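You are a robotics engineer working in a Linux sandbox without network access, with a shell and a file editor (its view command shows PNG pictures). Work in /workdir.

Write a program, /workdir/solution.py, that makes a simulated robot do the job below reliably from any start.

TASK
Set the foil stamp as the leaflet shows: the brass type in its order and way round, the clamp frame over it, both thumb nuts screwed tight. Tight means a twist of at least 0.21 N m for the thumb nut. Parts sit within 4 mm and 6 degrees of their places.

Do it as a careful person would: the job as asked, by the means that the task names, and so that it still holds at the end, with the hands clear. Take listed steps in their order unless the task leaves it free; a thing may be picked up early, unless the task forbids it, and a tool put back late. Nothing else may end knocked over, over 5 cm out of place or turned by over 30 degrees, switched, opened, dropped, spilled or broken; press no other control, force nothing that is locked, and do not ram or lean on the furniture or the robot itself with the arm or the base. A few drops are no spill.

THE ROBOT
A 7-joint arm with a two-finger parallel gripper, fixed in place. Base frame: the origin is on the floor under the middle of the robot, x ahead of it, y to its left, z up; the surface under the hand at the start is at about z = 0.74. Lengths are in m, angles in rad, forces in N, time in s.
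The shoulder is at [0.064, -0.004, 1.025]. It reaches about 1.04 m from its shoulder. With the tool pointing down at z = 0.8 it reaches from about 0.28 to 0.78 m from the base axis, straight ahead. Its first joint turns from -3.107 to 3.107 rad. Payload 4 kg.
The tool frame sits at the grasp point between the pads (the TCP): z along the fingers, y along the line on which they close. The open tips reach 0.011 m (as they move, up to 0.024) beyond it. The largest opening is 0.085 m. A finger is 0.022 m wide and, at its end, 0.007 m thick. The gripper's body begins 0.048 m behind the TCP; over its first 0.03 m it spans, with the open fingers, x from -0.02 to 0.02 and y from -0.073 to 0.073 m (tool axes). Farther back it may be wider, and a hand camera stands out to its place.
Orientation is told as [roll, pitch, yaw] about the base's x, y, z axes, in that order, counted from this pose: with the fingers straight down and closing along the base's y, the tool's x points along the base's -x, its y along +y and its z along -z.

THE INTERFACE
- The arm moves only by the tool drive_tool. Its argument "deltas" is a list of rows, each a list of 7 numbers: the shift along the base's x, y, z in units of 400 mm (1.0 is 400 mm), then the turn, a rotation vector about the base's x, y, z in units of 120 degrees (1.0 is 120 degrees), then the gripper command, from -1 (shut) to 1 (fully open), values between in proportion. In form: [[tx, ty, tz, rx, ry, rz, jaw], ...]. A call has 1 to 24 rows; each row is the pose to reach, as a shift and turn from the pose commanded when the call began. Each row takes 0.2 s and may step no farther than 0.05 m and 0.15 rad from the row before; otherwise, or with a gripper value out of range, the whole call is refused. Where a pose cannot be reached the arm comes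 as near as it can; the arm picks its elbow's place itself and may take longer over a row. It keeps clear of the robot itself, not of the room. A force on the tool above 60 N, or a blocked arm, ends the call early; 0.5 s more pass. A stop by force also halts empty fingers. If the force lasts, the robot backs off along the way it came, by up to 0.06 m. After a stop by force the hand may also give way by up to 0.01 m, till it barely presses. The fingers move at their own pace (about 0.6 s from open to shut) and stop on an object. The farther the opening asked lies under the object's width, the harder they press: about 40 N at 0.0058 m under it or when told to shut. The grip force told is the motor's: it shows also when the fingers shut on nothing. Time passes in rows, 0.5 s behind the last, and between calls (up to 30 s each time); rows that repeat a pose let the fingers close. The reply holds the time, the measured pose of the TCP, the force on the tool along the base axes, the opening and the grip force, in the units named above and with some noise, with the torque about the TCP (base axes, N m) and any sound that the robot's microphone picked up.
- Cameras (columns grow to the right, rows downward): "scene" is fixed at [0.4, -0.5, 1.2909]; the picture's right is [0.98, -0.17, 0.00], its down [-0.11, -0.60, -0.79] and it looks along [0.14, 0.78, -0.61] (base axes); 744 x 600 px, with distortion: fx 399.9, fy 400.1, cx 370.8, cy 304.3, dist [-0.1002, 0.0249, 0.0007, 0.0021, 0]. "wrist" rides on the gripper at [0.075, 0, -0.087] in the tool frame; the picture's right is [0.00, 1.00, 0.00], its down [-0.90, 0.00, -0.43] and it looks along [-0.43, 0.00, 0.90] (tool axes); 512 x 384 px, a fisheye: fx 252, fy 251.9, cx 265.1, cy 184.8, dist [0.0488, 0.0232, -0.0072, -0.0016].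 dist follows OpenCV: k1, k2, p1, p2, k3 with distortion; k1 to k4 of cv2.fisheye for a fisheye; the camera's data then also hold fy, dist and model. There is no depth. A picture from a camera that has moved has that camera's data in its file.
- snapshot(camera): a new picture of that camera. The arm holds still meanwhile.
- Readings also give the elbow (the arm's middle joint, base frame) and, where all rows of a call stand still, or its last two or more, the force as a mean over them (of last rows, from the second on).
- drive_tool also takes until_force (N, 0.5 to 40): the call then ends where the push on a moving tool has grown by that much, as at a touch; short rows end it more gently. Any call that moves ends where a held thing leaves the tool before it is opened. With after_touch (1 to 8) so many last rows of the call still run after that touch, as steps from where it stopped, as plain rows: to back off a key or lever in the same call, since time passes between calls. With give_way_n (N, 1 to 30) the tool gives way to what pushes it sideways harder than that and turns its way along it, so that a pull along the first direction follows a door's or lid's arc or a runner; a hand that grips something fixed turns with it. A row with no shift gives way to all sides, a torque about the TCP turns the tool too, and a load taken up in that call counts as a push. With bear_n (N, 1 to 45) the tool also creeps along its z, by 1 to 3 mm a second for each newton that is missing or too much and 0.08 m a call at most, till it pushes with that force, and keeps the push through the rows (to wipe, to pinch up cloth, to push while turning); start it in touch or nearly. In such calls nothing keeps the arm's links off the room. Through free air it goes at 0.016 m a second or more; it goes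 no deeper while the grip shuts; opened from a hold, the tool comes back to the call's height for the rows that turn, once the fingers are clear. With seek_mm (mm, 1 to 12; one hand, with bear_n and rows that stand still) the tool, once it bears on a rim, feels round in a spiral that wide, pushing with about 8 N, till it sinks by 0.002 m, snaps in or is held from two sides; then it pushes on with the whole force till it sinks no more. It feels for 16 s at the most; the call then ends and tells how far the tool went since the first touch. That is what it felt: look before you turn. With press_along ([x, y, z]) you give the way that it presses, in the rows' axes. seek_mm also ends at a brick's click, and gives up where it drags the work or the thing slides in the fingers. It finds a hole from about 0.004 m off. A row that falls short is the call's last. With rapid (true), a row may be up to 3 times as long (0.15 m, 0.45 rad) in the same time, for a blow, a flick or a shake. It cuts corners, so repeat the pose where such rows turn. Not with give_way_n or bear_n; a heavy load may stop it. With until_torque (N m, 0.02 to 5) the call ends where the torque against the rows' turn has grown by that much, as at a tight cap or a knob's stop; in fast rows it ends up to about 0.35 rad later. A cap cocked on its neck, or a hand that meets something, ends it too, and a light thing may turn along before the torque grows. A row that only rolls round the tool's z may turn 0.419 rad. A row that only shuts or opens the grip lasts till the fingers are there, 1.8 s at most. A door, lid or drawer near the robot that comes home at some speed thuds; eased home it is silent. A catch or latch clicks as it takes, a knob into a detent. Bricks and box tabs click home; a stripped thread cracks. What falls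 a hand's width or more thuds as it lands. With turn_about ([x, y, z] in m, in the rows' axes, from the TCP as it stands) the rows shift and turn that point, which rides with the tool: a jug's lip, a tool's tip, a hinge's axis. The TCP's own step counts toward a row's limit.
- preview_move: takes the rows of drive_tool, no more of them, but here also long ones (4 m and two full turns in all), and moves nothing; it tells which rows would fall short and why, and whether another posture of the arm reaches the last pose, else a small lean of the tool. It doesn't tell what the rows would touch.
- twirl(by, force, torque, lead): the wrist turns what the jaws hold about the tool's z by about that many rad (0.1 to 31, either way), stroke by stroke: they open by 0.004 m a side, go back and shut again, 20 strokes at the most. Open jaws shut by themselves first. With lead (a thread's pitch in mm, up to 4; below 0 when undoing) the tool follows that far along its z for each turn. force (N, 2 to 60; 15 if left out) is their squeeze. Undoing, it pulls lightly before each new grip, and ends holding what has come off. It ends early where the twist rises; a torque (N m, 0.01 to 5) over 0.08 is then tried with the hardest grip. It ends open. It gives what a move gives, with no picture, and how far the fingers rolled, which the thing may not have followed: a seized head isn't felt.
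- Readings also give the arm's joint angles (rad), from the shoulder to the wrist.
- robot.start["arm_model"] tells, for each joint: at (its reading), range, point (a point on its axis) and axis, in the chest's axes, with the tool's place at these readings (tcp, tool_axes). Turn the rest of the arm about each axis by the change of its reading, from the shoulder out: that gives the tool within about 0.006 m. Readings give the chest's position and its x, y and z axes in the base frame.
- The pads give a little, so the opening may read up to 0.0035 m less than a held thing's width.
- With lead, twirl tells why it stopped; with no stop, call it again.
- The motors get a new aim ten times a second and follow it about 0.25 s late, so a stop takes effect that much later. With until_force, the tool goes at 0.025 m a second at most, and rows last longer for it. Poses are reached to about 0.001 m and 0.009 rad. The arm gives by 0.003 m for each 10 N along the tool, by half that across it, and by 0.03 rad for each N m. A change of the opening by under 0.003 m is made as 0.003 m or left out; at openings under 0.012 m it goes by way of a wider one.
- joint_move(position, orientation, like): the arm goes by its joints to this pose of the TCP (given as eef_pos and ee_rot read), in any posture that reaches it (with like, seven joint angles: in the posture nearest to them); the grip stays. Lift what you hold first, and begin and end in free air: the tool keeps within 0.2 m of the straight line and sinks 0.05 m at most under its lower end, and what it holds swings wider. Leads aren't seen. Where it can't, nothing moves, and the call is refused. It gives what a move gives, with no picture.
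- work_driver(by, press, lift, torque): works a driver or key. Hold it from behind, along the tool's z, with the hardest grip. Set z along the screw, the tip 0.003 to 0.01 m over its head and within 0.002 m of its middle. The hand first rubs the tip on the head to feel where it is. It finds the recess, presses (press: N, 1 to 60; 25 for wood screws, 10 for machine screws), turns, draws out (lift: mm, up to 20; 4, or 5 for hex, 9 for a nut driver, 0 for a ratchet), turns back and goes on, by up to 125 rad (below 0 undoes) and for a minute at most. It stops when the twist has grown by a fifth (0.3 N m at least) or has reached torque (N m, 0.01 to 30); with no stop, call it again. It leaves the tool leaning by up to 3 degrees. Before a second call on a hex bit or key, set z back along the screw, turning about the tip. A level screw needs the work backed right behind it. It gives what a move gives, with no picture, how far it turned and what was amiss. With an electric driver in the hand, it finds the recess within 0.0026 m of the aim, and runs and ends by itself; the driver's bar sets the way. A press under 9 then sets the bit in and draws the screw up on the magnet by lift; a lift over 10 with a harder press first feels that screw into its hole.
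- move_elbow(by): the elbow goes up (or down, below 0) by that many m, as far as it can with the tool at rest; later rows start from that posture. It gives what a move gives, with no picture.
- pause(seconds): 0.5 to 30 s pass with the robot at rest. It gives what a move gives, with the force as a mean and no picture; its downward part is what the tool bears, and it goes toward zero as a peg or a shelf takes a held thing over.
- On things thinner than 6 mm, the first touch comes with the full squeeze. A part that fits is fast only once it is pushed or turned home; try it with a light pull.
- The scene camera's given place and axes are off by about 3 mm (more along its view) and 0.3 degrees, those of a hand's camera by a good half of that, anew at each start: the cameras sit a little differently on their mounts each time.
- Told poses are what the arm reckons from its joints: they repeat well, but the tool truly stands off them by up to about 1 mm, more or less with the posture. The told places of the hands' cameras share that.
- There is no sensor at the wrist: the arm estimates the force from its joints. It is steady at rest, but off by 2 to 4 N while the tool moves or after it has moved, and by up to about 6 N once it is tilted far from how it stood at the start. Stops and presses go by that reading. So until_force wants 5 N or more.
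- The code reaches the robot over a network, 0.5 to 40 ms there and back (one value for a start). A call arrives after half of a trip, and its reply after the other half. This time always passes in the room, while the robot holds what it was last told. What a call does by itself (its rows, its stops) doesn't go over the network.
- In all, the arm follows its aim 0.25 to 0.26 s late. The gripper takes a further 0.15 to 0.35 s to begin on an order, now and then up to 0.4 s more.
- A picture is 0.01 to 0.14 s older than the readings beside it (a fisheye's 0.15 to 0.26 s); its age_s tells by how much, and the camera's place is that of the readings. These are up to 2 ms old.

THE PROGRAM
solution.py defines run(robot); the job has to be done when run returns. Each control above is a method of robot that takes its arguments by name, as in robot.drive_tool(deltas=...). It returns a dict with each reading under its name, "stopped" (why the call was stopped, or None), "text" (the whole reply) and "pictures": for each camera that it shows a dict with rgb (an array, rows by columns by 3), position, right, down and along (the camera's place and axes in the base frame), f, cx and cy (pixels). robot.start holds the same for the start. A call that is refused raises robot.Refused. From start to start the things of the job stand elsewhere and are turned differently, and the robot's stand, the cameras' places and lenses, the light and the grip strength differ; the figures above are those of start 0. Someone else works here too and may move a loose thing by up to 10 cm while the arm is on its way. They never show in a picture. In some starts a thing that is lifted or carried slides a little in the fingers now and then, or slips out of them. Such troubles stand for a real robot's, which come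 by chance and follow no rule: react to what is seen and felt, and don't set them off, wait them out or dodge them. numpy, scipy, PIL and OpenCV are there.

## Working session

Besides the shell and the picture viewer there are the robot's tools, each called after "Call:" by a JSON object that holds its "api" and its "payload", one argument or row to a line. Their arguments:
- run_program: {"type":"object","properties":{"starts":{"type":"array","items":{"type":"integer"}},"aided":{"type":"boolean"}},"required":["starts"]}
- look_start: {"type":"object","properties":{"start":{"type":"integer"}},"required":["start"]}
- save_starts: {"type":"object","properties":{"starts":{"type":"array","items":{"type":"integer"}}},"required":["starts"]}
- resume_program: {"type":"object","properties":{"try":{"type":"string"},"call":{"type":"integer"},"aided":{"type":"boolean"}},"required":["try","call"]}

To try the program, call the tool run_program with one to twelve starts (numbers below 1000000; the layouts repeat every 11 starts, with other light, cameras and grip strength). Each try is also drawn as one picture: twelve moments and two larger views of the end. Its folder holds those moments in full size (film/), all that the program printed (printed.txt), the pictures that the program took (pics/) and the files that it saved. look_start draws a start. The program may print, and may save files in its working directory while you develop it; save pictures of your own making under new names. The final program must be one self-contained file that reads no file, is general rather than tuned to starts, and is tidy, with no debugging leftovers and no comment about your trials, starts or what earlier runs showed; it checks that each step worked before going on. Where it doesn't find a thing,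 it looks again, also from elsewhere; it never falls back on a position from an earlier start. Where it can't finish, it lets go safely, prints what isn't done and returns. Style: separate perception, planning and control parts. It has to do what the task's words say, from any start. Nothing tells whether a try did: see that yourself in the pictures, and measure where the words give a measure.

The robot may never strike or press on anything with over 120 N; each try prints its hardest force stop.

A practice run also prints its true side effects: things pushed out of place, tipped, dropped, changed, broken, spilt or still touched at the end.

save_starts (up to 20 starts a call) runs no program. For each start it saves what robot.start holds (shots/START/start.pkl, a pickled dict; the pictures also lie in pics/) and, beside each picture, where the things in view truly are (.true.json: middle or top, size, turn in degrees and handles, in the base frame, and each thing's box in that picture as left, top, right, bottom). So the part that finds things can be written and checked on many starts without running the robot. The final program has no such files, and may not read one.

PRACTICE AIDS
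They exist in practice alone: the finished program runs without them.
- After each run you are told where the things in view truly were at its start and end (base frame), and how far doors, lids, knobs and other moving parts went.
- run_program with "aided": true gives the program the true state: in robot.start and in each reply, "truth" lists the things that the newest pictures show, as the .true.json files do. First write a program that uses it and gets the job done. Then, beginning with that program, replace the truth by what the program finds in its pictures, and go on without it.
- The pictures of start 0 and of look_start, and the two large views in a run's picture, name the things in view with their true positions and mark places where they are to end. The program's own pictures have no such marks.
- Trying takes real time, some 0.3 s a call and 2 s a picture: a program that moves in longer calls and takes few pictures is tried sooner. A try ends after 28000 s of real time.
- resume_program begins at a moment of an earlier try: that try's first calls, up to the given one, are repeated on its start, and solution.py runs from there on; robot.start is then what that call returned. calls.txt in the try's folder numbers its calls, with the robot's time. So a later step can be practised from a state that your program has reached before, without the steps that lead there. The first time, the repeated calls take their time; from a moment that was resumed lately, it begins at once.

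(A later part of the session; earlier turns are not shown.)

```bash
cd /workdir && sed -n 288,410p src/40_finding.py; cat dev/log.py dev/chaos.py dev/chaos2.py dev/resume.py dev/build.sh; ls dev
```

```text
        self.patches = [BrassPatch(picture, spot, ground.fitted) for picture in pictures]
        around = np.vstack([plane_grid(Pose((*spot[:2], ground.z + z)), 0.03, 0.03, 0.002)
                            for z in np.arange(-0.02, 0.07, 0.002)])
        inside = np.prod([patch.picture.sample(patch.mask, around) for patch in self.patches], axis=0)
        self.middle = np.average(around, (0, 1), inside + 1e-9)

    def overlap(self, shape, pose):
        return np.mean([patch.overlap(shape, pose) for patch in self.patches])

    def starts(self, shape):
        """Poses to begin with, the best first. On uneven ground the type may lie any way up."""
        poses = [resting(shape, turn(Z * TAU * i / 30) @ turn(lie), self.middle, self.ground.z)
                 for i in range(30) for lies in TYPE_LIES for lie in lies[::2]]
        if not self.ground.even:
            poses += [Pose(self.middle + Z * self.random.uniform(0, 0.012) - R @ shape.centre, R)
                      for R in Rotation.random(3000, self.random).as_matrix()]
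        return sorted(poses, key=lambda pose: -self.overlap(shape, pose))

    def variants(self, shape, pose):
        """A type is nearly a cube, so a fit may be out by quarter turns. The likeliest of those, each nudged about."""
        centre, nudges = Pose(shape.centre), self.random.normal(0, [0.002] * 3 + [0.12] * 3, (30, 6))
        turned = [pose @ centre @ Pose(R=R) for R in Rotation.create_group("O").as_matrix()]
        nudged = [[way.stepped(nudge) @ centre.inverse() for nudge in nudges] for way in turned]
        best = [best_of((self.overlap(shape, one), one) for one in poses) for poses in nudged]
        return [one for _, one in sorted(best, key=lambda pair: -pair[0])[:12]]

    def fit(self, shape, start):
        pose = refine(shape, start, self.pictures, (6, 4, 3, 2, 2))
        return self.overlap(shape, pose) * edge_support(shape, pose, self.pictures), (shape, pose)

    def best(self, letters):
        shapes = [BLANKS[letter] for letter in sorted(letters, key=TYPE_WIDTH.get)]
        middling = shapes[len(shapes) // 2]
        fits = [self.fit(middling, start) for start in self.starts(middling)[:12 if self.ground.even else 48]]
        untried = list(fits)
        for _ in range(10):
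            if best_of(fits)[0] < 0.55:
                untried.sort(key=lambda fit: fit[0])
                _, (_, pose) = untried.pop()
                more = [self.fit(self.random.choice(shapes), start) for start in self.variants(middling, pose)]
                fits, untried = fits + more, untried + more
        _, (_, rough) = best_of(fits)
        quality, (shape, pose) = best_of(self.fit(shape, rough) for shape in shapes)
        return Thing("brass", shape, pose, quality > 0.45 and pose.tilt > 0.5)


def fit_type(pictures, spot, letters, ground):
    """Fit a type near a spot: by its letter if that faces upward, else by its silhouette."""
    fits = []
    for _, letter, guess in read_letter(pictures, spot, letters)[:2]:
        for start in leaning(guess, TYPE_HEIGHT, [] if ground.even else [0.3]):
            pose = refine(TYPES[letter], start, pictures, (4, 3, 2, 2))
            quality = letter_match(letter, pose, pictures) + edge_support(TYPES[letter], pose, pictures)
            fits.append((quality, (letter, pose)))
    _, (letter, pose) = best_of(fits)
    if letter_match(letter, pose, pictures) < 0.78:
        return BlankFit(pictures, spot, ground).best(letters)
    return Thing(letter, TYPES[letter], stood_level(TYPES[letter], pose, pictures, ground), True)


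def rim_poses(pictures, spot, z):
    """For each way that a nut on its rim may face, the pose near a spot at which its edges meet the most edges."""
    slopes = [ndimage.gaussian_gradient_magnitude(picture.grey, 1.2) for picture in pictures]
    shifts = plane_grid(Pose(), 0.018, 0.018, 0.0015).reshape(-1, 1, 3)
    for i in range(24):
        pose, score = resting(NUT, turn(Z * TAU * i / 24) @ turn(X * np.pi / 2), spot, z), 0
        for picture, slope in zip(pictures, slopes):
            points = pose(NUT.points[~hidden(NUT.points, pose.local(picture.eye), NUT.boxes)])
            score += picture.sample(slope / (slope + 3), shifts + points).mean(axis=1)
        yield pose.shifted(shifts[score.argmax(), 0])


def fit_nut(pictures, spot, ground):
    """Fit a nut near a spot: round its dark hole, either way up, level or leaning; else standing on its rim."""
    def holes():
        for z in TABLE_Z + NUT_HEIGHT + np.arange(0, 0.044, 0.004):
            grid = plane_grid(Pose((*spot[:2], z)), 0.022, 0.022, 0.001)
            contrast = sum(hole_contrast(one.sample(one.logs, grid), 0.001) for one in pictures)[8:-8, 8:-8]
            yield contrast.max(), grid[8:-8, 8:-8].reshape(-1, 3)[contrast.argmax()]

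    def fit(start):
        leans = np.sin(start.tilt) > 0.01
        pose = refine(NUT, start, pictures, (4, 3, 2, 2), FREE if leans else LEVEL)
        return edge_support(NUT, pose, pictures) - 0.05 * leans, pose

    _, hole = best_of(holes())
    angles = [] if ground.even else [0.35, 0.7]
    starts = leaning(Pose(hole - Z * NUT_HEIGHT), NUT_HEIGHT, angles) + leaning(Pose(hole, turn(X * np.pi)), 0, angles)
    fits = [fit(start) for start in starts]
    if best_of(fits)[0] < 0.7:
        levels = [ground.z] if ground.even else [TABLE_Z, MAT_Z]
        fits += [fit(start) for z in levels for start in rim_poses(pictures, spot, z)]
    quality, pose = best_of(fits)
    return Thing("nut", NUT, stood_level(NUT, pose, pictures, ground) if pose.tilt < 1 else pose, quality > 0.48)


class HeldPart:
    """A part between the pads, and the tool's pose in its axes.

    One picture hardly tells how far away a part is. So the first one only tells where across the pads it was
    gripped, and later ones how far it has slid down them, unless any other movement explains a picture far better.
    """

    def __init__(self, thing, hold, width):
        self.thing, self.hold, self.width = thing, hold, width
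        self.seen = False

    def fit(self, picture, slack, across=0.0, down=0.0, swing=0.0):
        """Support and pose of a fit. Its slack and the movement that it starts from are in the pads' axes."""
        shape, pads = self.thing.shape, self.hold @ Pose(Z * 0.018)
        start = picture.tool @ Pose((across, 0, 0.018 + down), turn(Y * swing)) @ pads.inverse()
        pose = refine(shape, start, [picture], (5, 3, 2, 1.5), slack, axes=pads)
        return edge_support(shape, pose, [picture]), pose

    def update(self, picture):
        """Follow the part in a picture. Returns it as it is now, or None if it does not show."""
        swing = 0.05 if self.thing.shape is FRAME else 1e-5
        if self.seen:
            support, pose = best_of(self.fit(picture, (1e-6, 0.003, 0.005, 1e-5, swing, 0.01), down=down)
                                    for down in (0, 0.003, 0.006))
        else:
            support, pose = self.fit(picture, (0.003, 0.003, 1e-6, 1e-5, 1e-5, 0.01))
        if support < 0.6:


# ---- development only: recorder and trace ----
import pickle, time as _time, traceback as _tb
np.set_printoptions(suppress=True,precision=2,linewidth=200)
TR=[]; STATE={}
def tr(*a):
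    rec=STATE.get('rec'); TR.append(f"[{rec.n if rec else 0} t={rec.t if rec else 0:.0f}] "+' '.join(str(x) for x in a))
def _pack(r):
    r=dict(r); r['pictures']={k:{**v,'rgb':None} for k,v in r.get('pictures',{}).items() if k=='wrist'}
    return r
class Recorder:
    def __init__(s,robot):
        s.robot=robot; s.start=robot.start; s.Refused=robot.Refused; s.log=[('start',{},_pack(robot.start))]; s.n=0; s.t=0; s.truth=robot.start.get('truth')
    def __getattr__(s,name):
        def f(**k):
            if s.n>1200: raise RuntimeError('dev cap on calls')
            try: r=getattr(s.robot,name)(**k)
            except s.robot.Refused as e:
                s.log.append((name,k,str(e))); raise
            s.log.append((name,k,_pack(r) if name=='snapshot' else {**r,'pictures':{}})); s.n+=1; s.t=r.get('time',s.t)
            if name=='snapshot': s.truth=r.get('truth')
            if r.get('stopped') and 'until_force' not in k and name!='twirl': tr('STOP',name,r['stopped'])
            for key in r:
                if 'sound' in key or 'hear' in key: tr('SOUND',r[key])
            if name in('move_elbow','joint_move') or 'seek_mm' in k: tr(name,'seek' if 'seek_mm' in k else '',r['joint angles'],r['stopped'])
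            return r
        return f
def _true(name,pose,shape):
    t=STATE['rec'].truth
    if not t: return ''
    c=pose(shape.centre+(Z*.00135 if name in WORD or name=='brass' else 0)); key={'frame':'frame','nut':'nut','brass':'brass'}.get(name,f'brass {name.lower()} ')
    t=[x for x in t if key in x['name']]
    if not t: return 'notruth'
    t=min(t,key=lambda x:norm(c-x['centre']))
    return f"err{np.round((c-t['centre'])*1e3,1)} yaw{(np.degrees(pose.yaw)-t['yaw']+90)%180-90 if name!='nut' else 0:.1f} tilt{np.degrees(pose.tilt):.0f}/{t['tilt']}"
def _th(t): return f"{t.name}{'' if t.sure else '?'}({t.centre[0]*1e3:.0f},{t.centre[1]*1e3:.0f}{',t%d'%np.degrees(t.pose.tilt) if t.pose.tilt>.01 else ''})"
def _wrap(owner,name,after,before=None):
    g=owner if isinstance(owner,dict) else None
    f=g[name] if g else getattr(owner,name)
    def w(*a,**k):
        pre=before(*a,**k) if before else None
        try: r=f(*a,**k)
        except Mishap as e:
            if not getattr(e,'seen',0): tr('MISHAP',name,e); e.seen=1
            raise
        if after:
            m=after(r,pre,*a,**k)
            if m: tr(name,m)
        return r
    if g: g[name]=w
    else: setattr(owner,name,w)
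def _st(step): return "d[%.1f %.1f %.1f]r[%.1f %.1f %.1f]"%(*step[:3]*1e3,*np.degrees(step[3:]))
_wrap(Job,'find_holder',lambda r,p,j:f"holder {j.scene.holder.pose.p*1e3} {np.degrees(j.scene.holder.pose.yaw):.2f} {j.scene.holder.sure} cam {_st(Pose().step_to(j.arm.camera.correction))} "+' '.join(map(_th,j.scene.loose)))
_wrap(Job,'search',lambda r,p,j,n:' '.join(map(_th,j.scene.loose)))
_wrap(Job,'examine',lambda r,p,j,t:(f"{p} -> "+' '.join(_th(t)+_true(t.name,t.pose,t.shape) for t in j.scene.frames)) if t.name=='frame' else f"{p} -> {_th(t) if t in j.scene.loose else 'GONE'} {_true(t.name,t.pose,t.shape)}"+('' if t.sure and t in j.scene.loose else ' | '+' '.join(map(_th,j.scene.loose))),lambda j,t:_th(t))
_wrap(Scene,'confirm',lambda r,p,s,t,pic:f"{t.name} {r} {_st(p.step_to(t.pose))} sup {edge_support(t.shape,t.pose,[pic]):.2f} {_true(t.name,t.pose,t.shape)}",lambda s,t,pic:t.pose)
_wrap(Job,'pick',lambda r,p,j,t,g:f"{t.name} {r} lean {np.degrees(lean_of(j.arm.pose)):.0f} gap {j.arm.gap} grip {j.arm.reading['grasp_force']} q{j.arm.joints}")
_wrap(Job,'look_in_hand',lambda r,p,j:f"{r[1].name} {_st(p.inverse().step_to(j.held.hold.inverse()))} sup {edge_support(r[1].shape,r[1].pose,[r[0]]):.2f} {_true(r[1].name,r[1].pose,r[1].shape)}",lambda j:j.held.hold)
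_wrap(Scene,'track_holder',lambda r,p,s,ps,cover=():f"{r} {_st(p.step_to(s.holder.pose))} sup {edge_support(HOLDER,s.holder.pose,ps,list(cover)+s.loose+s.fitted_things):.2f}",lambda s,*a:s.holder.pose)
_wrap(Arm,'lower',lambda r,p,a,t,**k:f"{r*1e3:.1f} {_st(t.step_to(a.pose))} F{a.reading['force']}")
_wrap(Arm,'twirl',lambda r,p,a,x,t,**k:f"{x} {t:.2f} -> {r} strokes {a.reading['strokes']} z {a.pose.p[2]:.4f} {a.reading['stopped']}")
_wrap(Scene,'measure_fitted',lambda r,p,s,n,ps:f"{n.name} {r} {(n.pose.p-(type_place(n.name).p if n.name in WORD else 0))[:2]*1e3}")
_wrap(Scene,'measure_nut',lambda r,p,s,st,ps:f"{r} {s.nut_on(st).pose.p[2]*1e3 if s.nut_on(st) else None} "+str([(t['foot_top_z'],t['yaw']) for t in STATE['rec'].truth or [] if 'nut' in t['name']]))
_wrap(Job,'put_down',lambda r,p,j,rest:f"at {rest.p*1e3} tilt {np.degrees(rest.tilt):.0f}")
_wrap(Planner,'can_place',lambda r,p,pl,t,g:None if r else f"ease {pl.ease(t):.2f} "+str([(_th(x),round(hand_gap(t,g.width,x)*1e3,1)) for x in pl.scene.things if hand_gap(t,g.width,x)<.003]))
for _n in ('fetch','restage','set_type','set_frame','set_nut','free_hand','sink','verify','sight_holder','take_stock','check_row'): _wrap(Job,_n,None)
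for _n in ('travel','settle','call'): _wrap(Arm,_n,None)
def run(robot):
    rec=STATE['rec']=Recorder(robot); t0=_time.process_time()
    try:
        STATE['job']=job=Job(rec); job.run()
    except Exception:
        tr(_tb.format_exc()); print(_tb.format_exc()[-600:])
    finally:
        tr('cpu',round(_time.process_time()-t0))
        if not STATE.get('replay'):
            open('trace.txt','w').write('\n'.join(TR)+'\n'); pickle.dump(rec.log,open('log.pkl','wb'))

MOST_MISHAPS=10

# ---- development only: let go of held parts on the way over the holder, to exercise the recovery ----
MOST_MISHAPS=6
CH=dict(per_row=.14,frame=.25,most=2)
_drive=Arm.drive
def _chaos(a,path,**o):
    j=STATE.get('job')
    if 'rng' not in STATE: STATE['rng']=np.random.default_rng(int(a.robot.start['pictures']['wrist']['cx']*1000)+int(a.robot.start['pictures']['wrist']['f']*10)); STATE['drops']=[]
    r=STATE['rng']
    if j and j.held and a.opening==0 and not o and len(path)>3 and j.scene.holder.covers(path[-1].p,.01) and norm((path[-1].p-a.pose.p)[:2])>.02:
        n=j.held.thing.name; d=STATE['drops']
        over=[i for i in range(1,len(path)) if j.scene.holder.covers(path[i].p,.008) and norm((path[i].p-path[i-1].p)[:2])>.001]
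        if over and n!='B' and n not in d and len(d)<CH['most'] and r.random()<CH.get(n,CH['per_row']*len(over)):
            d.append(n); k=int(r.choice(over)); first=max(0,k-10)
            if first and not _drive(a,path[:first]): return False
            origin=a.pose; wide=2*(j.held.width+.014)/MAX_OPENING-1
            rows=[[*(p.p-origin.p)/.4,*turn_vector(p.R@origin.R.T)/np.radians(120),wide if i>=k else -1] for i,p in enumerate(path) if first<=i<k+3]
            a.reading=a.call('drive_tool',deltas=np.array(rows).tolist())
            tr('CHAOS drop',n,j.scene.holder.pose.local(path[k].p)*1e3)
            a.opening=j.held.width+.014; _drive(a,[a.pose.shifted(Z*.03)]); a.opening=0; _drive(a,[a.pose])
            a.reading={**a.reading,'stopped':'chaos'}
            return False
    return _drive(a,path,**o)
Arm.drive=_chaos

# ---- development only: let go of held parts while lining up over the holder, to exercise the recovery ----
MOST_MISHAPS=10
_settle=Arm.settle
def _chaos(a,target,back,**o):
    j=STATE.get('job')
    if 'rng' not in STATE:
        STATE['rng']=r=np.random.default_rng(int(a.robot.start['pictures']['wrist']['cx']*1000)+int(a.robot.start['pictures']['wrist']['f']*10))
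        STATE['todo']=[WORD[r.integers(7)],'frame','nut']
    r=STATE['rng']; n=j.held.thing.name
    if n in STATE['todo']:
        STATE['todo'].remove(n); f=r.choice([0,.3,.6,1]); up=r.uniform(0,.003)
        a.drive([target.shifted(back*f+Z*up)]*3)
        wide=2*(j.held.width+.008)/MAX_OPENING-1
        a.reading=a.call('drive_tool',deltas=[[0,0,0,0,0,0,wide]]*2+[[0,0,0,0,0,0,wide]]); a.drive([a.pose]*2)
        tr('CHAOS drop',n,f,a.gap)
        raise Mishap('chaos')
    return _settle(a,target,back,**o)
Arm.settle=_chaos

# ---- development only: begin with the knowledge of an earlier try ----
_init=Job.__init__
def _resume(j,rec):
    st=pickle.load(open('/workdir/dev/state.pkl','rb')); now=rec.start; rec.start=st['start']; _init(j,rec); j.arm.reading=now if 'eef_pos' in now else rec.pause(seconds=.5)
    P=lambda p:p and Pose(*p)
    T=lambda t:Thing(t[0],eval(t[1]),P(t[2]),t[3],t[4])
    s=j.scene; s.mat.pose=P(st['mat']); s.holder.pose=P(st['holder']); s.holder.sure=True
    s.loose=list(map(T,st['loose'])); s.fitted=list(map(T,st['fitted'])); s.frame_rests=list(map(T,st['rests'])); s.frame_home=P(st['home'])
    j.arm.camera.correction=P(st['corr']); j.arm.camera.mounts=list(map(P,st['mounts'])); j.arm.opening=st['opening']; j.open_studs=st['studs']
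    if st['held']: j.held=HeldPart(T(st['held'][0]),P(st['held'][1]),st['held'][2])
Job.__init__=_resume
#!/bin/bash
cd /workdir
python3 - "$@" <<'PY'
import glob,sys
s=''.join(open(f).read() for f in sorted(glob.glob('src/[0-9]*.py')))
s=s.replace('#GLYPHS\n',open('src/glyphs.txt').read())
open('dev/sol.py','w').write(s)
if len(sys.argv)>1:
    extra=''.join(open(f).read() for f in sys.argv[1:] if f!='final')
    open('solution.py','w').write(s+extra)
PY
b1.py
b2.py
b3.py
b4.py
b5.py
base.py
base2.py
build.sh
chaos.py
chaos2.py
chk.py
clean.py
dump.py
e1.py
e10.py
e11.py
e12.py
e13.py
e14.py
e2.py
e3.py
e4.py
e5.py
e6.py
e7.py
e8.py
e9.py
ed.py
f1.py
f2.py
f3.py
f4.py
f5.py
f6.py
f7.py
f8.py
first.py
g1.py
g2.py
h1.py
h2.py
h3.py
h4.py
h5.py
h6.py
h7.py
h8.py
h9.py
hb.py
hb1.py
hb2.py
hb3.py
hx.py
log.py
m.py
m1.py
m2.py
meas.py
mv.py
n1.py
n10.py
n2.py
n3.py
n4.py
n5.py
n6.py
n7.py
n8.py
n9.py
off.py
p1.py
p2.py
p3.py
p4.py
r1.py
r2.py
r3.py
r4.py
replay.py
resume.py
rg.py
s1.py
sl.py
sol.py
state.pkl
state.py
t1.py
t2.py
types4.pkl
unused.py
vis.py
x4.npy
```

```bash
cd /workdir && cat src/50_planning.py src/70_control.py
```

```text
# ======================================================================================================
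# Planning
# ======================================================================================================

TRAVEL_Z = 0.83
HOVER = 0.038
MOST_LEAN = 0.96
PLAY = 0.012


def tool_rotation(yaw, pitch=0.0, lean=(0, 0, 0)):
    return turn(lean) @ turn(Z * yaw) @ turn(Y * pitch) @ TOOL_DOWN


# Rounds of tool poses from which the camera sees the whole work area.
SURVEYS = [[Pose((x, y, z), tool_rotation(quarters * np.pi / 2, pitch)) for y, quarters in stops]
           for x, z, pitch, stops in ((0.52, 0.98, 0.2, ((0.36, -1), (0.12, -1), (0.12, 1), (-0.12, 1), (-0.36, 1))),
                                      (0.58, 0.98, 0.0, ((0.30, 2), (0.10, 2), (-0.10, 2), (-0.30, 2))),
                                      (0.42, 0.95, 0.3, ((0.30, 1), (0.0, 1), (0.0, -1), (-0.30, -1))))]


class Kinematics:
    """The arm with its elbow straight above the line from shoulder to wrist."""

    def __init__(self, start):
        model, chest = start["arm_model"], np.array(start["chest position"])
        points = np.array(model["point"]) + chest
        self.shoulder = np.r_[points[0, :2], points[1, 2]]
        self.upper, self.fore = norm(points[3] - points[1]), norm(points[5] - points[3])
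        self.hand = norm(model["tcp"] + chest - points[5])

    def posture(self, tool):
        along = tool.R[:, 2]
        wrist = tool.p - self.hand * along - self.shoulder
        cosine = (wrist @ wrist - self.upper ** 2 - self.fore ** 2) / (2 * self.upper * self.fore)
        azimuth, elbow = bearing(wrist), np.arccos(np.clip(cosine, -1, 1))
        lift = angle_between(wrist, Z) - np.arctan2(self.fore * np.sin(elbow), self.upper + self.fore * np.cos(elbow))
        elbow_axis = heading(azimuth + np.pi / 2)
        forearm = turn(elbow_axis * (lift + elbow)) @ Z
        wrist_axis = unit(np.cross(forearm, along))
        return np.array([azimuth, lift, 0, elbow, angle_about(-forearm, elbow_axis, wrist_axis),
                         angle_between(forearm, along), angle_about(-along, -wrist_axis, tool.R[:, 1])])

    def ease(self, tool):
        """How far the joints stay from their limits and from stretched postures; below zero is out of reach."""
        _, _, _, elbow, twist, bend, roll = self.posture(tool)
        return min(elbow - 0.3, 2.47 - elbow, 2.2 - abs(twist), bend - 0.1, 1.92 - bend, 2.7 - abs(roll))

    def outward(self, point):
        return unit((point - self.shoulder) * (1, 1, 0))

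    def home(self, point):
        """An easy pose high above the table, on the way to a point."""
        outward = self.outward(point)
        return Pose((*(self.shoulder + 0.5 * outward)[:2], 0.9), tool_rotation(bearing(outward) + np.pi))

    def swing(self, start, joints, end, stride):
        """Poses from one to another in a straight line, turning the way round that the last joint can go."""
        ends = []
        for tool, angles in ((start, joints), (end, self.posture(end))):
            level = Pose(tool.p, tool.R @ TOOL_DOWN)
            roll = angles[6] + np.pi + self.posture(tool)[0]
            ends.append(np.r_[tool.p, turn_onto(Z, level.R[:, 2]), roll + wrap(level.yaw - roll)])
        change = ends[1] - ends[0]
        rows = int(max(norm(change[:3]) / stride, (norm(change[3:6]) + abs(change[6])) / 0.125)) + 1
        return [Pose(v[:3], turn(v[3:6]) @ turn(Z * v[6]) @ TOOL_DOWN) for v in np.linspace(*ends, rows + 1)[1:]]


def straight(start, end, stride):
    """Poses from one to another in a straight line with the shortest turn."""
    step = start.step_to(end)
    rows = int(max(norm(step[:3]) / stride, norm(step[3:]) / 0.125)) + 1
    return [start.stepped(step * (i + 1) / rows) for i in range(rows)]


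def viewpoint(mount, target, distance, yaw, pitch=0.0, lean=(0, 0, 0)):
    """The tool pose from which the camera looks straight at a point."""
    rotation = tool_rotation(yaw, pitch, lean)
    return Pose(target - rotation @ mount(Z * distance), rotation)


@dataclass
class Grasp:
    """The tool's pose in the axes of the thing it holds, the width between the pads, and the opening before."""
    hold: Pose
    width: float
    opening: float

    def taken(self, thing, miss):
        """The thing once the fingers have closed, `miss` off the aim. They centre it between them."""
        return HeldPart(thing, self.hold @ Pose(miss * (1, 0, 1)), self.width)


def make_grasp(tip, closing, along, width, play=PLAY):
    """A grasp with the finger tips at `tip` and the fingers pointing `along`."""
    hold = Pose(tip - along * tip_reach(width), np.c_[np.cross(closing, along), closing, along])
    return Grasp(hold, width, width + play)


@cache
def hand_points(opening):
    return np.vstack([box_edge_points(one, 0.007) for one in hand_boxes(opening)])


def hand_gap(tool, opening, thing):
    """The distance between the hand and a thing."""
    boxes, points = hand_boxes(opening), thing.pose.local(tool(hand_points(opening)))
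    points = points[(np.abs(points - thing.shape.centre) < thing.shape.size / 2 + 0.02).all(axis=1)]
    hull = tool.local(thing.pose(thing.shape.hull))
    return min(box_distance(points, thing.shape.boxes).min(initial=0.02),
               box_distance(hull[norm(hull) < 0.17], boxes).min(initial=0.02))


def frame_grasps(y, width):
    """Grasps across the frame, or across one of its side bars. The roomiest one takes hold deepest."""
    choices = ((0, -0.002, 0.014), (0, 0.002, 0.011), (0.025, 0.002, 0.008), (-0.025, 0.002, 0.008))
    return [make_grasp(np.array([x, y, z]), side * Y, -Z, width, play) for side in (1, -1) for x, z, play in choices]


def bar_grasps():
    """Grasps of the frame with one finger in its window."""
    return [grasp for side in (1, -1) for grasp in frame_grasps(side * FRAME_BAR_Y, FRAME_BAR)]


def corner_grasps():
    """Grasps across the corners of a side bar, for a frame that leans with this bar on the mat."""
    grasps = []
    for y, side, roll in itertools.product((FRAME_BAR_Y, -FRAME_BAR_Y), (1, -1), (0.2, 0.3, 0.4, 0.5)):
        _, closing, up = turn(X * roll * np.sign(y)).T
        width = np.abs(closing) @ (0, FRAME_BAR, FRAME_SIZE[2])
        grasps.append(make_grasp((0, y, FRAME_SIZE[2] / 2) - 0.0012 * up, side * closing, -up, width, 0.009))
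    return grasps


@cache
def direct_grasps(name):
    """The grasps with which a part can go straight to its place."""
    if name == "frame":
        return frame_grasps(0, FRAME_SIZE[1])
    if name == "nut":
        return [make_grasp(Z * 0.003, heading(TAU * i / 12), -Z, 2 * NUT_RADIUS) for i in range(12)]
    if name not in WORD:
        return []
    # The pads stay behind the side of the type that meets its neighbour.
    tip = np.array([min(0, TYPE_WIDTH[name] / 2 - FINGER_HALF_WIDTH - 0.0015), 0, 0.0085])
    return [make_grasp(tip, side * Y, -Z, BODY_LENGTH, play) for side in (1, -1) for play in (PLAY, 0.008)]


@cache
def nut_grasps():
    """Grasps across a nut from every side. The fingers' lower corner stays off the surface that it may lie on."""
    grasps = []
    for i, lean, depth in itertools.product(range(12), np.radians(range(-180, 180, 9)), (0.005, 0.002)):
        closing = heading(TAU * i / 12)
        along = turn(closing * lean) @ -Z
        back = 0.0016 + FINGER_HALF_WIDTH * norm(along[:2]) - depth
        tip = NUT.centre + (*0.008 * along[:2], -back * np.sign(along[2]))
        grasps.append((depth, make_grasp(tip, closing, along, 2 * NUT_RADIUS)))
    return grasps


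@cache
def type_grasps(shape):
    """Grasps of a type from every side that leave the rest of it clear."""
    axes = ((Y, -Z, BODY_LENGTH, (0.002, 0.004, 0.0065)), (X, -Z, shape.size[0], [0.002]), (Z, X, TYPE_HEIGHT, [0.001]))
    thing, grasps = Thing("", shape, Pose()), []
    for side, (closing, way, width, raises), lean, depth in itertools.product(
            (1, -1), axes, np.radians(range(-180, 180, 9)), (0.005, 0.002, -0.001)):
        along = turn(side * closing * lean) @ way
        for raised in raises:
            grasp = make_grasp(shape.centre + along * depth + Z * raised, side * closing, along, width)
            if all(hand_gap(back_off(grasp.hold, back), width + 0.004, thing) > 0.0012 for back in (0, 0.01, 0.02)):
                grasps.append((depth, grasp))
                break
    return grasps


def all_grasps(shape):
    """The grasps of a small part, each with how deep it takes hold."""
    return nut_grasps() if shape is NUT else type_grasps(shape)


def lies_of(shape):
    return NUT_LIES if shape is NUT else TYPE_LIES


def back_off(tool, distance):
    return tool.shifted(-distance * tool.R[:, 2])


def lean_of(tool):
    return angle_between(tool.R[:, 2], -Z)


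def setting_down(grasp, lie):
    """The held thing's rotation when it is let go in a lie. It is left tipped a little if the hand has to lean far."""
    way = turn_onto(turn(lie) @ grasp.hold.R[:, 2], -Z)
    tipped = np.clip(norm(way) - 0.65, 0, 0.3)
    return turn(unit(way) * tipped) @ turn(lie) if norm(way) - tipped < MOST_LEAN else None


@cache
def onward_grasps(shape, stage):
    """The grasps that take a lying part one turn nearer to standing."""
    return [grasp for depth, grasp in all_grasps(shape)
            if depth > 0 and any(setting_down(grasp, lie) is not None for lie in lies_of(shape)[stage - 1])]


class Planner:
    """Chooses viewpoints, grasps and resting places that the arm reaches without touching anything else."""

    def __init__(self, kinematics, camera, scene):
        self.kinematics, self.camera, self.scene = kinematics, camera, scene

    def ease(self, tool):
        """The arm's ease at a pose and on the way to it."""
        hover = back_off(tool, HOVER)
        return min(self.kinematics.ease(pose.shifted(Z * lift)) for pose in (tool, hover)
                   for lift in (0, max(0, TRAVEL_Z - pose.p[2])))

    def clearance(self, tool, opening, skip=None):
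        """The hand's distance from the table, the leaflet that leans behind the mat, and all things but one."""
        points = tool(hand_points(opening))
        x, y, z = self.scene.mat.pose.local(points).T
        leaflet = np.maximum((MAT_SIZE[1] / 2 + 0.008 - y) * 0.82 + (z + MAT_SIZE[2]) * 0.57, np.abs(x) - 0.29)
        near = [thing for thing in self.scene.things
                if thing is not skip and norm(thing.centre - tool.p) < 0.15 + norm(thing.shape.size) / 2]
        return min([points[:, 2].min() - TABLE_Z, leaflet.min()] + [hand_gap(tool, opening, thing) for thing in near])

    def view(self, point, roll, distance):
        """A pose for a close picture of a point, with the hand rolled about so far from the outward direction."""
        outward = self.kinematics.outward(point)
        spins, leans = (0, 0.4, -0.4, 0.8, -0.8), (0, 0.12, -0.12, 0.24, 0.36, 0.48)
        for spin, far, lean in itertools.product(spins, (0, 0.04), leans):
            tool = viewpoint(self.camera.mount, point, distance + far, bearing(outward) + roll + spin,
                             lean=lean * np.cross(outward, Z))
            if self.ease(tool) > 0.08 and self.clearance(tool, MAX_OPENING) > 0.012:
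                return tool
        return None

    def views(self, point, distance, skew, joints):
        """Poses for close pictures of a point from three sides, the nearest first."""
        rolls = np.array([0.5, 1.0, 1.5]) * np.pi + skew
        tools = [self.view(point, roll, distance) for roll in (rolls if joints[6] < 0 else rolls[::-1])]
        return [tool for tool in tools if tool is not None]

    def holder_views(self):
        """Poses that show the holder from all sides, to calibrate the camera."""
        holder = self.scene.holder.pose
        outward = self.kinematics.outward(holder.p)
        stations = ((-1, 0, 0, 0.06), (-1, 0.3, -0.05, -0.04), (2, 0, -0.04, 0),
                    (1, 0.3, -0.05, 0.04), (1, 0, 0, -0.06), (0.4, -0.4, -0.04, 0))
        around = flat_pose(holder.p + Z * 0.01, bearing(holder.R[:, 1] * np.sign(holder.R[:, 1] @ outward)))
        tools = [viewpoint(self.camera.mount, around((x, y, 0)), 0.16, around.yaw + quarters * np.pi / 2, pitch)
                 for quarters, pitch, x, y in stations]
        return [tool for tool in tools if self.ease(tool) > 0.05]

    def row_views(self):
        """Poses that show the row of types from both ends."""
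        holder = self.scene.holder.pose
        return [viewpoint(self.camera.mount, holder((x, 0, 0.02)), 0.17, holder.yaw + (x < 0) * np.pi)
                for x in (-0.01, 0.01)]

    def entry(self, letter):
        """Where on the holder a type is lowered in, clear of its neighbour."""
        edge = min([POCKET_LENGTH / 2] + [part.pose.p[0] - TYPE_WIDTH[part.name] / 2 for part in self.scene.fitted])
        if letter == WORD[-1]:
            return Pose(((edge - POCKET_LENGTH / 2) / 2, 0, POCKET_FLOOR))
        return Pose((min(edge - TYPE_WIDTH[letter] / 2, type_place(letter).p[0]) - 0.0015, 0, POCKET_FLOOR))

    def can_place(self, tool, held):
        return self.ease(tool) > 0 and self.clearance(tool, held.width) > 0.0008

    def frame_place(self, held):
        """Where the frame is let go: where it or the finger tips meet the holder."""
        overhang = max(0, -held.hold(Z * tip_reach(held.width))[2])
        return self.scene.holder.pose.inverse() @ nearest_way_round(
            self.scene.holder.pose @ Pose(Z * (HOLDER_SIZE[2] + overhang)), held.thing.pose)

    def nut_place(self, stud, held):
        """Where a nut meets the thread, with the camera over the row."""
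        return flat_pose((stud, 0, NUT_START), angle_about(Z, held.hold.R[:, 0], -stud * X))

    def nut_grip(self, stud):
        """The tool's pose for turning the nut on a stud."""
        holder, nut = self.scene.holder.pose, self.scene.nut_on(stud).pose
        return Pose(holder(nut(Z * (0.003 + tip_reach(2 * NUT_RADIUS)))), tool_rotation(holder.yaw))

    def nut_regrip(self, stud, tool):
        """The tool upright and at the right height again after a turn, which has centred it on the nut."""
        return Pose((*tool.p[:2], self.nut_grip(stud).p[2]), tool_rotation(Pose(R=tool.R @ TOOL_DOWN).yaw))

    def spare_place(self, held, near):
        """Where to put down a held part: the frame on its rests, a small part upright on the mat if possible."""
        if held.thing.name == "frame":
            return nearest_way_round(self.scene.frame_home or held.thing.pose, held.thing.pose)
        grasps = [(0, Grasp(held.hold, held.width, held.width + PLAY))]
        _, rest = self.best_rest(held.thing.shape, grasps, near) or (None, held.thing.pose)
        return rest

    def merit(self, grasp, pose, skip):
        """How safely the hand can be at a grasp of a thing at this pose; zero if it cannot."""
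        tool = pose @ grasp.hold
        ease = self.ease(tool) if lean_of(tool) < MOST_LEAN else 0
        if ease <= 0:
            return 0
        clear = min(self.clearance(back_off(tool, back), grasp.opening, skip) for back in (0, 0.02))
        if clear < 0.0018 or self.clearance(tool, grasp.width, skip) < 0.0005:
            return 0
        return min(clear / 0.005, 1) + min(ease / 0.4, 1) + 30 * (grasp.opening - grasp.width)

    def best_grasp(self, thing, grasps):
        merit, grasp = best_of((self.merit(grasp, thing.pose, thing), grasp) for grasp in grasps)
        return grasp if merit > 0 else None

    def direct_grasp(self, thing):
        return self.best_grasp(thing, direct_grasps(thing.name))

    def free_spots(self, near, skip):
        """Places on the mat with room round them and within easy reach, the best first."""
        spots = plane_grid(self.scene.mat.pose, MAT_SIZE[0] / 2 - 0.04, MAT_SIZE[1] / 2 - 0.04, 0.02).reshape(-1, 3)
        room = np.min([box_distance(thing.pose.local(spots + Z * 0.006), thing.shape.boxes)
                       for thing in self.scene.things[1:] if thing is not skip], axis=0)
        reach = norm((spots - self.kinematics.shoulder)[:, :2])
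        cost = 8 * np.maximum(0.06 - room, 0) + 3 * np.maximum(reach - 0.56, 0) + 0.4 * norm(spots - near)
        return [spots[i] for i in np.argsort(cost) if room[i] > 0.034]

    def rest_merit(self, shape, grasp, rest, lying, stage, skip):
        """How safely a thing can be let go at `rest` and, if it then does not stand, be taken up again from `lying`."""
        merit = self.merit(grasp, rest, skip)
        if merit > 0 and stage:
            return min(merit, max(self.merit(onward, lying, skip) for onward in onward_grasps(shape, stage)))
        return merit

    def best_rest(self, shape, scored_grasps, near, skip=None):
        """One of the grasps and a free place that leave a thing upright or, failing that, nearest to it."""
        spots, yaws = self.free_spots(near, skip)[:12:3], [turn(Z * TAU * i / 12) for i in range(12)]
        for stage, lies in enumerate(lies_of(shape)):
            ways = [(score - lean_of(Pose(R=turn(lie) @ grasp.hold.R)) ** 2, grasp, lie)
                    for score, grasp in scored_grasps for lie in lies if setting_down(grasp, lie) is not None]
            for (_, grasp, lie), spot in itertools.product(sorted(ways, key=lambda way: -way[0])[:16], spots):
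                rotations = setting_down(grasp, lie), turn(lie)
                rests = [[resting(shape, yaw @ rotation, spot, MAT_Z) for rotation in rotations] for yaw in yaws]
                merit, rest = best_of((self.rest_merit(shape, grasp, *pair, stage, skip), pair[0]) for pair in rests)
                if merit > 0:
                    return grasp, rest
        return None

    def restaging(self, thing):
        """A grasp of a loose part and a better place for it."""
        if thing.name == "frame":
            grasp = (self.direct_grasp(thing) or self.best_grasp(thing, bar_grasps())
                     or self.best_grasp(thing, corner_grasps()))
            return grasp and (grasp, self.spare_place(grasp.taken(thing, Z * 0), thing.centre))
        picks = []
        for depth, grasp in all_grasps(thing.shape):
            merit = self.merit(grasp, thing.pose, thing)
            if merit > 0:
                picks.append((merit + 150 * depth - lean_of(thing.pose @ grasp.hold) ** 2, grasp))
        return self.best_rest(thing.shape, picks, thing.centre, thing)


# ======================================================================================================
# Control
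# ======================================================================================================

SHIFT_UNIT, TURN_UNIT = 0.4, np.radians(120)


class Mishap(Exception):
    """A step did not go as planned."""


class Arm:
    """Moves of the arm and the gripper. Every move starts from the measured pose."""

    def __init__(self, robot):
        self.robot, self.reading = robot, robot.start
        self.kinematics, self.camera = Kinematics(robot.start), HandCamera()
        self.opening = MAX_OPENING
        self.camera.picture(robot.start["pictures"]["wrist"], self.pose, self.gap)

    @property
    def pose(self):
        return Pose(self.reading["eef_pos"], Rotation.from_euler("xyz", self.reading["ee_rot"]).as_matrix() @ TOOL_DOWN)

    @property
    def gap(self):
        return self.reading["finger_gap"]

    @property
    def joints(self):
        return self.reading["joint angles"]

    def call(self, control, **arguments):
        try:
            return getattr(self.robot, control)(**arguments)
        except self.robot.Refused as refusal:
            raise Mishap(f"{control} was refused: {refusal}") from refusal

    def picture(self):
        """A picture lags behind the readings, so the arm comes to rest first."""
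        self.reading = self.call("pause", seconds=0.5)
        return self.camera.picture(self.call("snapshot", camera="wrist")["pictures"]["wrist"], self.pose, self.gap)

    def drive(self, path, **options):
        """Run through the poses, a row each. Tells whether it went on to the end without a stop."""
        origin, jaw = self.pose, 2 * min(self.opening / MAX_OPENING, 1) - 1
        for first in range(0, len(path), 16):
            part = path[first:first + 16]
            rows = [[*(pose.p - origin.p) / SHIFT_UNIT, *turn_vector(pose.R @ origin.R.T) / TURN_UNIT, jaw]
                    for pose in part]
            self.reading = self.call("drive_tool", deltas=np.array(rows).tolist(), **options)
            if self.reading["stopped"]:
                return False
            origin = part[-1]
            if norm(self.pose.p - origin.p) > 0.015:
                break
        return True

    def line(self, target, stride=0.02, **options):
        return self.drive(straight(self.pose, target, stride), **options)

    def shift(self, shift, stride=0.02, **options):
        return self.line(self.pose.shifted(shift), stride, **options)

    def set_opening(self, opening):
        self.opening = opening
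        self.drive([self.pose])

    def is_at(self, target):
        step = self.pose.step_to(target)
        return norm(step[:3]) < 0.004 and norm(step[3:]) < 0.04

    def rise(self, height=TRAVEL_Z):
        self.shift(Z * max(height - self.pose.p[2], 0))

    def unfold(self, target):
        """By the joints to a pose high above the table, into the posture with the elbow up."""
        self.rise(target.p[2] - 0.04)
        angles = Rotation.from_matrix(target.R @ TOOL_DOWN).as_euler("xyz")
        self.reading = self.call("joint_move", position=target.p.tolist(), orientation=angles.tolist(),
                                 like=self.kinematics.posture(target).tolist())

    def travel(self, target, stride=0.04):
        """Up to a safe height, across, and down to the target."""
        for again in (False, True):
            if again:
                self.unfold(self.kinematics.home(target.p))
            start = self.pose
            height = max(start.p[2], target.p[2], TRAVEL_Z)
            above_start, above_target = (pose.shifted(Z * (height - pose.p[2])) for pose in (start, target))
            across = self.kinematics.swing(above_start, self.joints, above_target, stride)
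            if not self.drive(straight(start, above_start, 0.03) + across + straight(above_target, target, 0.03)):
                raise Mishap(f"the arm was stopped on its way ({self.reading['stopped']})")
            if abs(self.joints[2]) > 0.6:
                self.reading = self.call("move_elbow", by=0.1)
            if self.is_at(target):
                return
        raise Mishap("the arm does not reach a pose")

    def settle(self, target, back, tolerance=0.0003):
        """Close in on a pose, each time from the same side, so that the joints' friction acts alike."""
        for _ in range(4):
            if not self.drive([target.shifted(back)] * 2 + [target.shifted(back / 2), target, target]):
                raise Mishap(f"the arm was stopped while lining up ({self.reading['stopped']})")
            step = target.step_to(self.pose)
            if norm(step[:2]) < tolerance and abs(step[5]) < 0.003:
                break

    def lower(self, target, force=6):
        """Down to a pose and a little beyond, until it touches. Tells how far above the pose it came to rest."""
        if self.pose.p[2] < target.p[2] + 0.009 or self.line(target.shifted(Z * 0.007), until_force=force):
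            self.line(target.shifted(-Z * 0.004), 0.002, until_force=force)
        return self.pose.p[2] - target.p[2]

    def twirl(self, angle, torque, squeeze=60):
        """Turn a nut clockwise with the fingers. Tells how far they rolled and whether the twist was reached."""
        self.reading = self.call("twirl", by=angle, force=squeeze, torque=torque, lead=1000 * THREAD_PITCH)
        self.opening = self.gap
        return self.reading.get("fingers rolled", 0.0), "twist" in (self.reading["stopped"] or "")
```

```bash
cd /workdir && cat src/20_models.py | sed -n 1,196p; cat dev/ed.py dev/chk.py
```

```text
# ======================================================================================================
# Models of the things and of the hand
# ======================================================================================================

TABLE_Z = 0.74
MAT_SIZE = (0.70, 0.30, 0.008)
MAT_Z = TABLE_Z + MAT_SIZE[2]

# A type's own axes: origin under its foot, x along the row, y towards the letter's top, z out of its face.
# The leaflet sets the types from the holder's +x end on, with the red stripe on the holder's -y side.
WORD = ("B", "A", "K", "E", "R", "Y", "heart")
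TYPE_WIDTH = {"B": 0.0195, "A": 0.0256, "K": 0.0224, "E": 0.0180, "R": 0.0207, "Y": 0.0237, "heart": 0.0266}
FLANGE_LENGTH, FLANGE_HEIGHT = 0.033, 0.005
BODY_LENGTH, BODY_HEIGHT, TYPE_HEIGHT = 0.024, 0.0218, 0.024

# The ways a part can rest, by the turns it takes to stand it up: on its foot, on a side, upside down.
TYPE_LIES = ([Z * 0], [s * way for way in (Y * np.pi / 2, X * np.radians(104)) for s in (1, -1)], [X * np.pi])
NUT_LIES = ([Z * 0], [heading(TAU * i / 12) * np.pi / 2 for i in range(12)], [X * np.pi])

# Outlines of the mirrored letters as x, y pairs in tenths of a millimetre; later rings are counters.
#GLYPHS

HOLDER_SIZE = (0.280, 0.060, 0.013)
POCKET_LENGTH, POCKET_WIDTH, POCKET_FLOOR = 0.160, 0.0344, 0.008
STUD_X, STUD_RADIUS, STUD_TOP = 0.120, 0.004, 0.030
FRAME_SIZE = (0.272, 0.048, 0.0054)
WINDOW_LENGTH, WINDOW_WIDTH, FRAME_HOLE_RADIUS = 0.163, 0.027, 0.0046
FRAME_BAR, FRAME_BAR_Y = (FRAME_SIZE[1] - WINDOW_WIDTH) / 2, (FRAME_SIZE[1] + WINDOW_WIDTH) / 4
NUT_RADIUS, NUT_HOLE_RADIUS, NUT_HEIGHT = 0.0138, 0.004, 0.0124
COLLAR_RADIUS, COLLAR_HEIGHT = 0.0075, 0.003
REST_X, REST_SIZE = 0.1, (0.010, 0.060, 0.008)
THREAD_PITCH, TIGHT_TWIST = 0.00125, 0.21
# The heights of a nut's underside on the holder: where it meets the thread, and down on the frame.
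NUT_START, NUT_SEAT = STUD_TOP - 0.0045, HOLDER_SIZE[2] + FRAME_SIZE[2]

MAX_OPENING, FINGER_HALF_WIDTH = 0.085, 0.011


class Shape:
    """A rigid thing: boxes that fill it, and points on its edges with the edges' directions."""

    def __init__(self, boxes, edges, marking=()):
        self.boxes = np.array(boxes)
        lines = list(edges) + list(marking)
        self.points = np.vstack([points for points, _ in lines])
        self.tangents = np.vstack([tangents for _, tangents in lines])
        # A marking lies on a face that looks along z, with its brighter side to the left of its edges.
        self.is_marking = np.arange(len(self.points)) >= sum(len(points) for points, _ in edges)
        self.hull = np.vstack([box_edge_points(one, 0.006) for one in self.boxes])
        self.size = np.ptp(self.hull, axis=0)
        self.centre = self.hull.min(axis=0) + self.size / 2


@dataclass(eq=False)
class Thing:
    """A thing on the table. `looks` counts the close looks it has had, `sure` whether its pose fits the pictures."""
    name: str
    shape: Shape
    pose: Pose
    sure: bool = False
    looks: int = 0

    @property
    def centre(self):
        return self.pose(self.shape.centre)

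    @property
    def is_on_side(self):
        return abs(self.pose.R[2, 2]) < 0.5

    def covers(self, points, margin):
        """Whether each point lies over the outline of this level thing, widened by a margin."""
        return (np.abs(self.pose.local(points)[..., :2]) < self.shape.size[:2] / 2 + margin).all(axis=-1)


def line(a, b, spacing, inset=0.0015):
    a, b = np.array(a, float), np.array(b, float)
    length = norm(b - a)
    count = max(1, round((length - 2 * inset) / spacing))
    along = length / 2 + (np.arange(count) - (count - 1) / 2) * spacing
    return a + along[:, None] * unit(b - a), np.tile(unit(b - a), (count, 1))


def rectangle(length, width, z, spacing):
    corners = [(length / 2 * i, width / 2 * j, z) for i, j in ((1, 1), (-1, 1), (-1, -1), (1, -1))]
    return [line(corners[i - 1], corners[i], spacing if i % 2 else min(spacing, width / 9)) for i in range(4)]


def hollow(edges):
    """Edges turned round, so that the solid lies to their left also where they bound a hole."""
    return [(points, -tangents) for points, tangents in edges]


def circle(x, z, radius, count):
    ways = np.array([heading(TAU * i / count) for i in range(count)])
    return ways * radius + (x, 0, z), np.cross(Z, ways)


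def rim_boxes(size, length, width, low):
    """Four boxes round a rectangular opening."""
    side, end = (size[1] - width) / 4, (size[0] - length) / 4
    return ([box(size[0] / 2, side, low, size[2], y=s * (width / 2 + side)) for s in (-1, 1)]
            + [box(end, size[1] / 2, low, size[2], x=s * (length / 2 + end)) for s in (-1, 1)])


def glyph_rings(letter):
    return [np.array(ring.split(), float).reshape(-1, 2) * 1e-4 for ring in GLYPHS[letter]]


def glyph_covers(letter, points):
    """How much of each point of the type's face the letter covers, from 0 to 1, with a soft edge."""
    depth = [[cv2.pointPolygonTest((ring * 1e3).astype(np.float32), (1e3 * x, 1e3 * y), True) for x, y in points]
             for ring in glyph_rings(letter)]
    depth = np.min([depth[0]] + [np.negative(counter) for counter in depth[1:]], axis=0)
    return np.clip(0.5 + depth / 1.4, 0, 1)


def type_shape(width, letter=None):
    w, flange, body = np.array([width, FLANGE_LENGTH, BODY_LENGTH]) / 2 - 0.00015
    edges = rectangle(2 * w, 2 * body, BODY_HEIGHT, 0.002) + rectangle(2 * w, 2 * flange, 0, 0.002)
    for s in (-1, 1):
        edges.append(line((-w, s * flange, FLANGE_HEIGHT), (w, s * flange, FLANGE_HEIGHT), 0.003))
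        for x in (-w, w):
            edges += [line((x, s * body, FLANGE_HEIGHT), (x, s * body, BODY_HEIGHT), 0.002),
                      line((x, s * body, FLANGE_HEIGHT), (x, s * flange, FLANGE_HEIGHT), 0.0015, 0.0008),
                      line((x, s * flange, 0), (x, s * flange, FLANGE_HEIGHT), 0.0015, 0.0008)]
    marking = [line((*ring[i - 1], TYPE_HEIGHT), (*ring[i], TYPE_HEIGHT), 0.0012, 0.0005)
               for ring in (glyph_rings(letter) if letter else []) for i in range(len(ring))]
    return Shape([box(w, flange, 0, FLANGE_HEIGHT), box(w, body, 0, BODY_HEIGHT)], edges, marking)


def nut_shape():
    """A disc on a collar, with the origin under the collar."""
    slabs = [box(*NUT_RADIUS * heading(angle)[:2], COLLAR_HEIGHT, NUT_HEIGHT) for angle in np.radians([15, 35, 55, 75])]
    rims = [circle(0, z, NUT_RADIUS, 36) for z in (COLLAR_HEIGHT, NUT_HEIGHT)]
    rims += [circle(0, 0, radius, 24) for radius in (COLLAR_RADIUS, NUT_HOLE_RADIUS)]
    hole = hollow([circle(0, NUT_HEIGHT, NUT_HOLE_RADIUS, 24)])
    return Shape(slabs + [box(0.0053, 0.0053, 0, COLLAR_HEIGHT)], rims, hole)


TYPES = {letter: type_shape(width, letter) for letter, width in TYPE_WIDTH.items()}
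BLANKS = {letter: type_shape(width) for letter, width in TYPE_WIDTH.items()}
NUT = nut_shape()
MAT = Shape([box(MAT_SIZE[0] / 2, MAT_SIZE[1] / 2, -MAT_SIZE[2], 0)], rectangle(*MAT_SIZE[:2], 0, 0.012))
REST = Shape([box(REST_SIZE[0] / 2, REST_SIZE[1] / 2, -REST_SIZE[2], 0)], rectangle(*REST_SIZE[:2], 0, 0.005))
HOLDER = Shape(
    [box(HOLDER_SIZE[0] / 2, HOLDER_SIZE[1] / 2, 0, POCKET_FLOOR)]
    + rim_boxes(HOLDER_SIZE, POCKET_LENGTH, POCKET_WIDTH, 0)
    + [box(STUD_RADIUS, STUD_RADIUS, 0, STUD_TOP, x=s * STUD_X) for s in (-1, 1)],
    rectangle(*HOLDER_SIZE, 0.005) + rectangle(POCKET_LENGTH, POCKET_WIDTH, HOLDER_SIZE[2], 0.005))
FRAME = Shape(
    rim_boxes(FRAME_SIZE, WINDOW_LENGTH, WINDOW_WIDTH, 0),
    [edge for z in (0, FRAME_SIZE[2])
     for edge in rectangle(*FRAME_SIZE[:2], z, 0.005) + hollow(rectangle(WINDOW_LENGTH, WINDOW_WIDTH, z, 0.005))]
    + [circle(s * STUD_X, FRAME_SIZE[2], FRAME_HOLE_RADIUS, 14) for s in (-1, 1)])


def holder_with(types):
    """The holder and the letters of the types set in it as one shape."""
    boxes = [*HOLDER.boxes] + [one + part.pose.p for part in types for one in part.shape.boxes]
    letters = [(part.pose(part.shape.points[part.shape.is_marking]), part.shape.tangents[part.shape.is_marking])
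               for part in types]
    return Shape(boxes, [(HOLDER.points, HOLDER.tangents)], letters)


def tip_reach(opening):
    """How far the finger tips stand beyond the TCP."""
    return float(np.interp(opening, [0, 0.024, 0.036, 0.048, 0.060, 0.085],
                           [0.0235, 0.0232, 0.0223, 0.0209, 0.0183, 0.0118]))


def finger_boxes(opening):
    """Fingers, links and palm in the tool frame."""
    tip, pad = tip_reach(opening), opening / 2
    boxes = [box(0.02, 0.073, -0.100, -0.048)]
    for s in (-1, 1):
        boxes += [box(FINGER_HALF_WIDTH, 0.0037, tip - 0.038, tip, y=s * (pad + 0.0037)),
                  box(FINGER_HALF_WIDTH, 0.0065, tip - 0.038, tip - 0.017, y=s * (pad + 0.0065)),
                  box(0.0195, 0.017, -0.048, tip - 0.037, y=s * (pad + 0.014))]
    return boxes


def hand_boxes(opening):
    """The whole hand with its wrist, its camera and the other fittings."""
    return finger_boxes(opening) + [box(0.040, 0.040, -0.30, -0.095), box(0.020, 0.016, -0.115, -0.080, x=0.080),
                                    box(0.013, 0.022, -0.120, -0.080, x=-0.043),
                                    box(0.024, 0.047, -0.165, -0.133, x=0.060)]


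def type_place(letter):
    """A type's place on the holder: pushed up towards the pocket's +x end, the last one midway in the room left."""
    before = sum(TYPE_WIDTH[other] for other in WORD[:WORD.index(letter)])
    x = -before / 2 if letter == WORD[-1] else POCKET_LENGTH / 2 - before - TYPE_WIDTH[letter] / 2
    return Pose((x, 0, POCKET_FLOOR))


def sub(p,*pairs):
    p=[f for f in __import__('glob').glob('/workdir/src/*')+__import__('glob').glob('/workdir/dev/*') if f.split('/')[-1].startswith(p)][0]
    s=open(p).read()
    for a,b in zip(pairs[::2],pairs[1::2]):
        if isinstance(a,tuple):
            assert s.count(a[0])==1,(p,a,s.count(a[0])); i=s.index(a[0]); j=s.index(a[1],i+1); s=s[:i]+b+s[j:]
        else:
            assert s.count(a)==1,(p,a,s.count(a)); s=s.replace(a,b)
    open(p,'w').write(s)
import sys,glob,re,os
for d in sorted(glob.glob('runs/%s_*'%sys.argv[1])):
    t=open(d+'/trace.txt').read().split('\n')
    mish=[l for l in t if 'MISHAP' in l]
    print('==',os.path.basename(d),t[-2],'| searches',sum(' search ' in l for l in t),'restage',sum(' put_down ' in l and 'MISHAP' not in l for l in t),'confirmF',sum(bool(re.search(r'confirm \w+ False',l)) for l in t),'hop',sum(bool(re.search(r'lower (\d+\.\d)',l)) and float(re.search(r'lower (\d+\.\d)',l)[1])>2.5 for l in t),'fitF',sum(bool(re.search(r'measure_\w+ (\w+ )?False',l)) for l in t),'trackF',sum('track_holder False' in l for l in t))
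    for l in mish: print('   ',l[:110])
    tw=[re.search(r'twirl 1 0.23 -> \((\S+), (\w+)\)',l) for l in t]
    print('    proof',[(m[1],m[2]) for m in tw if m])
```

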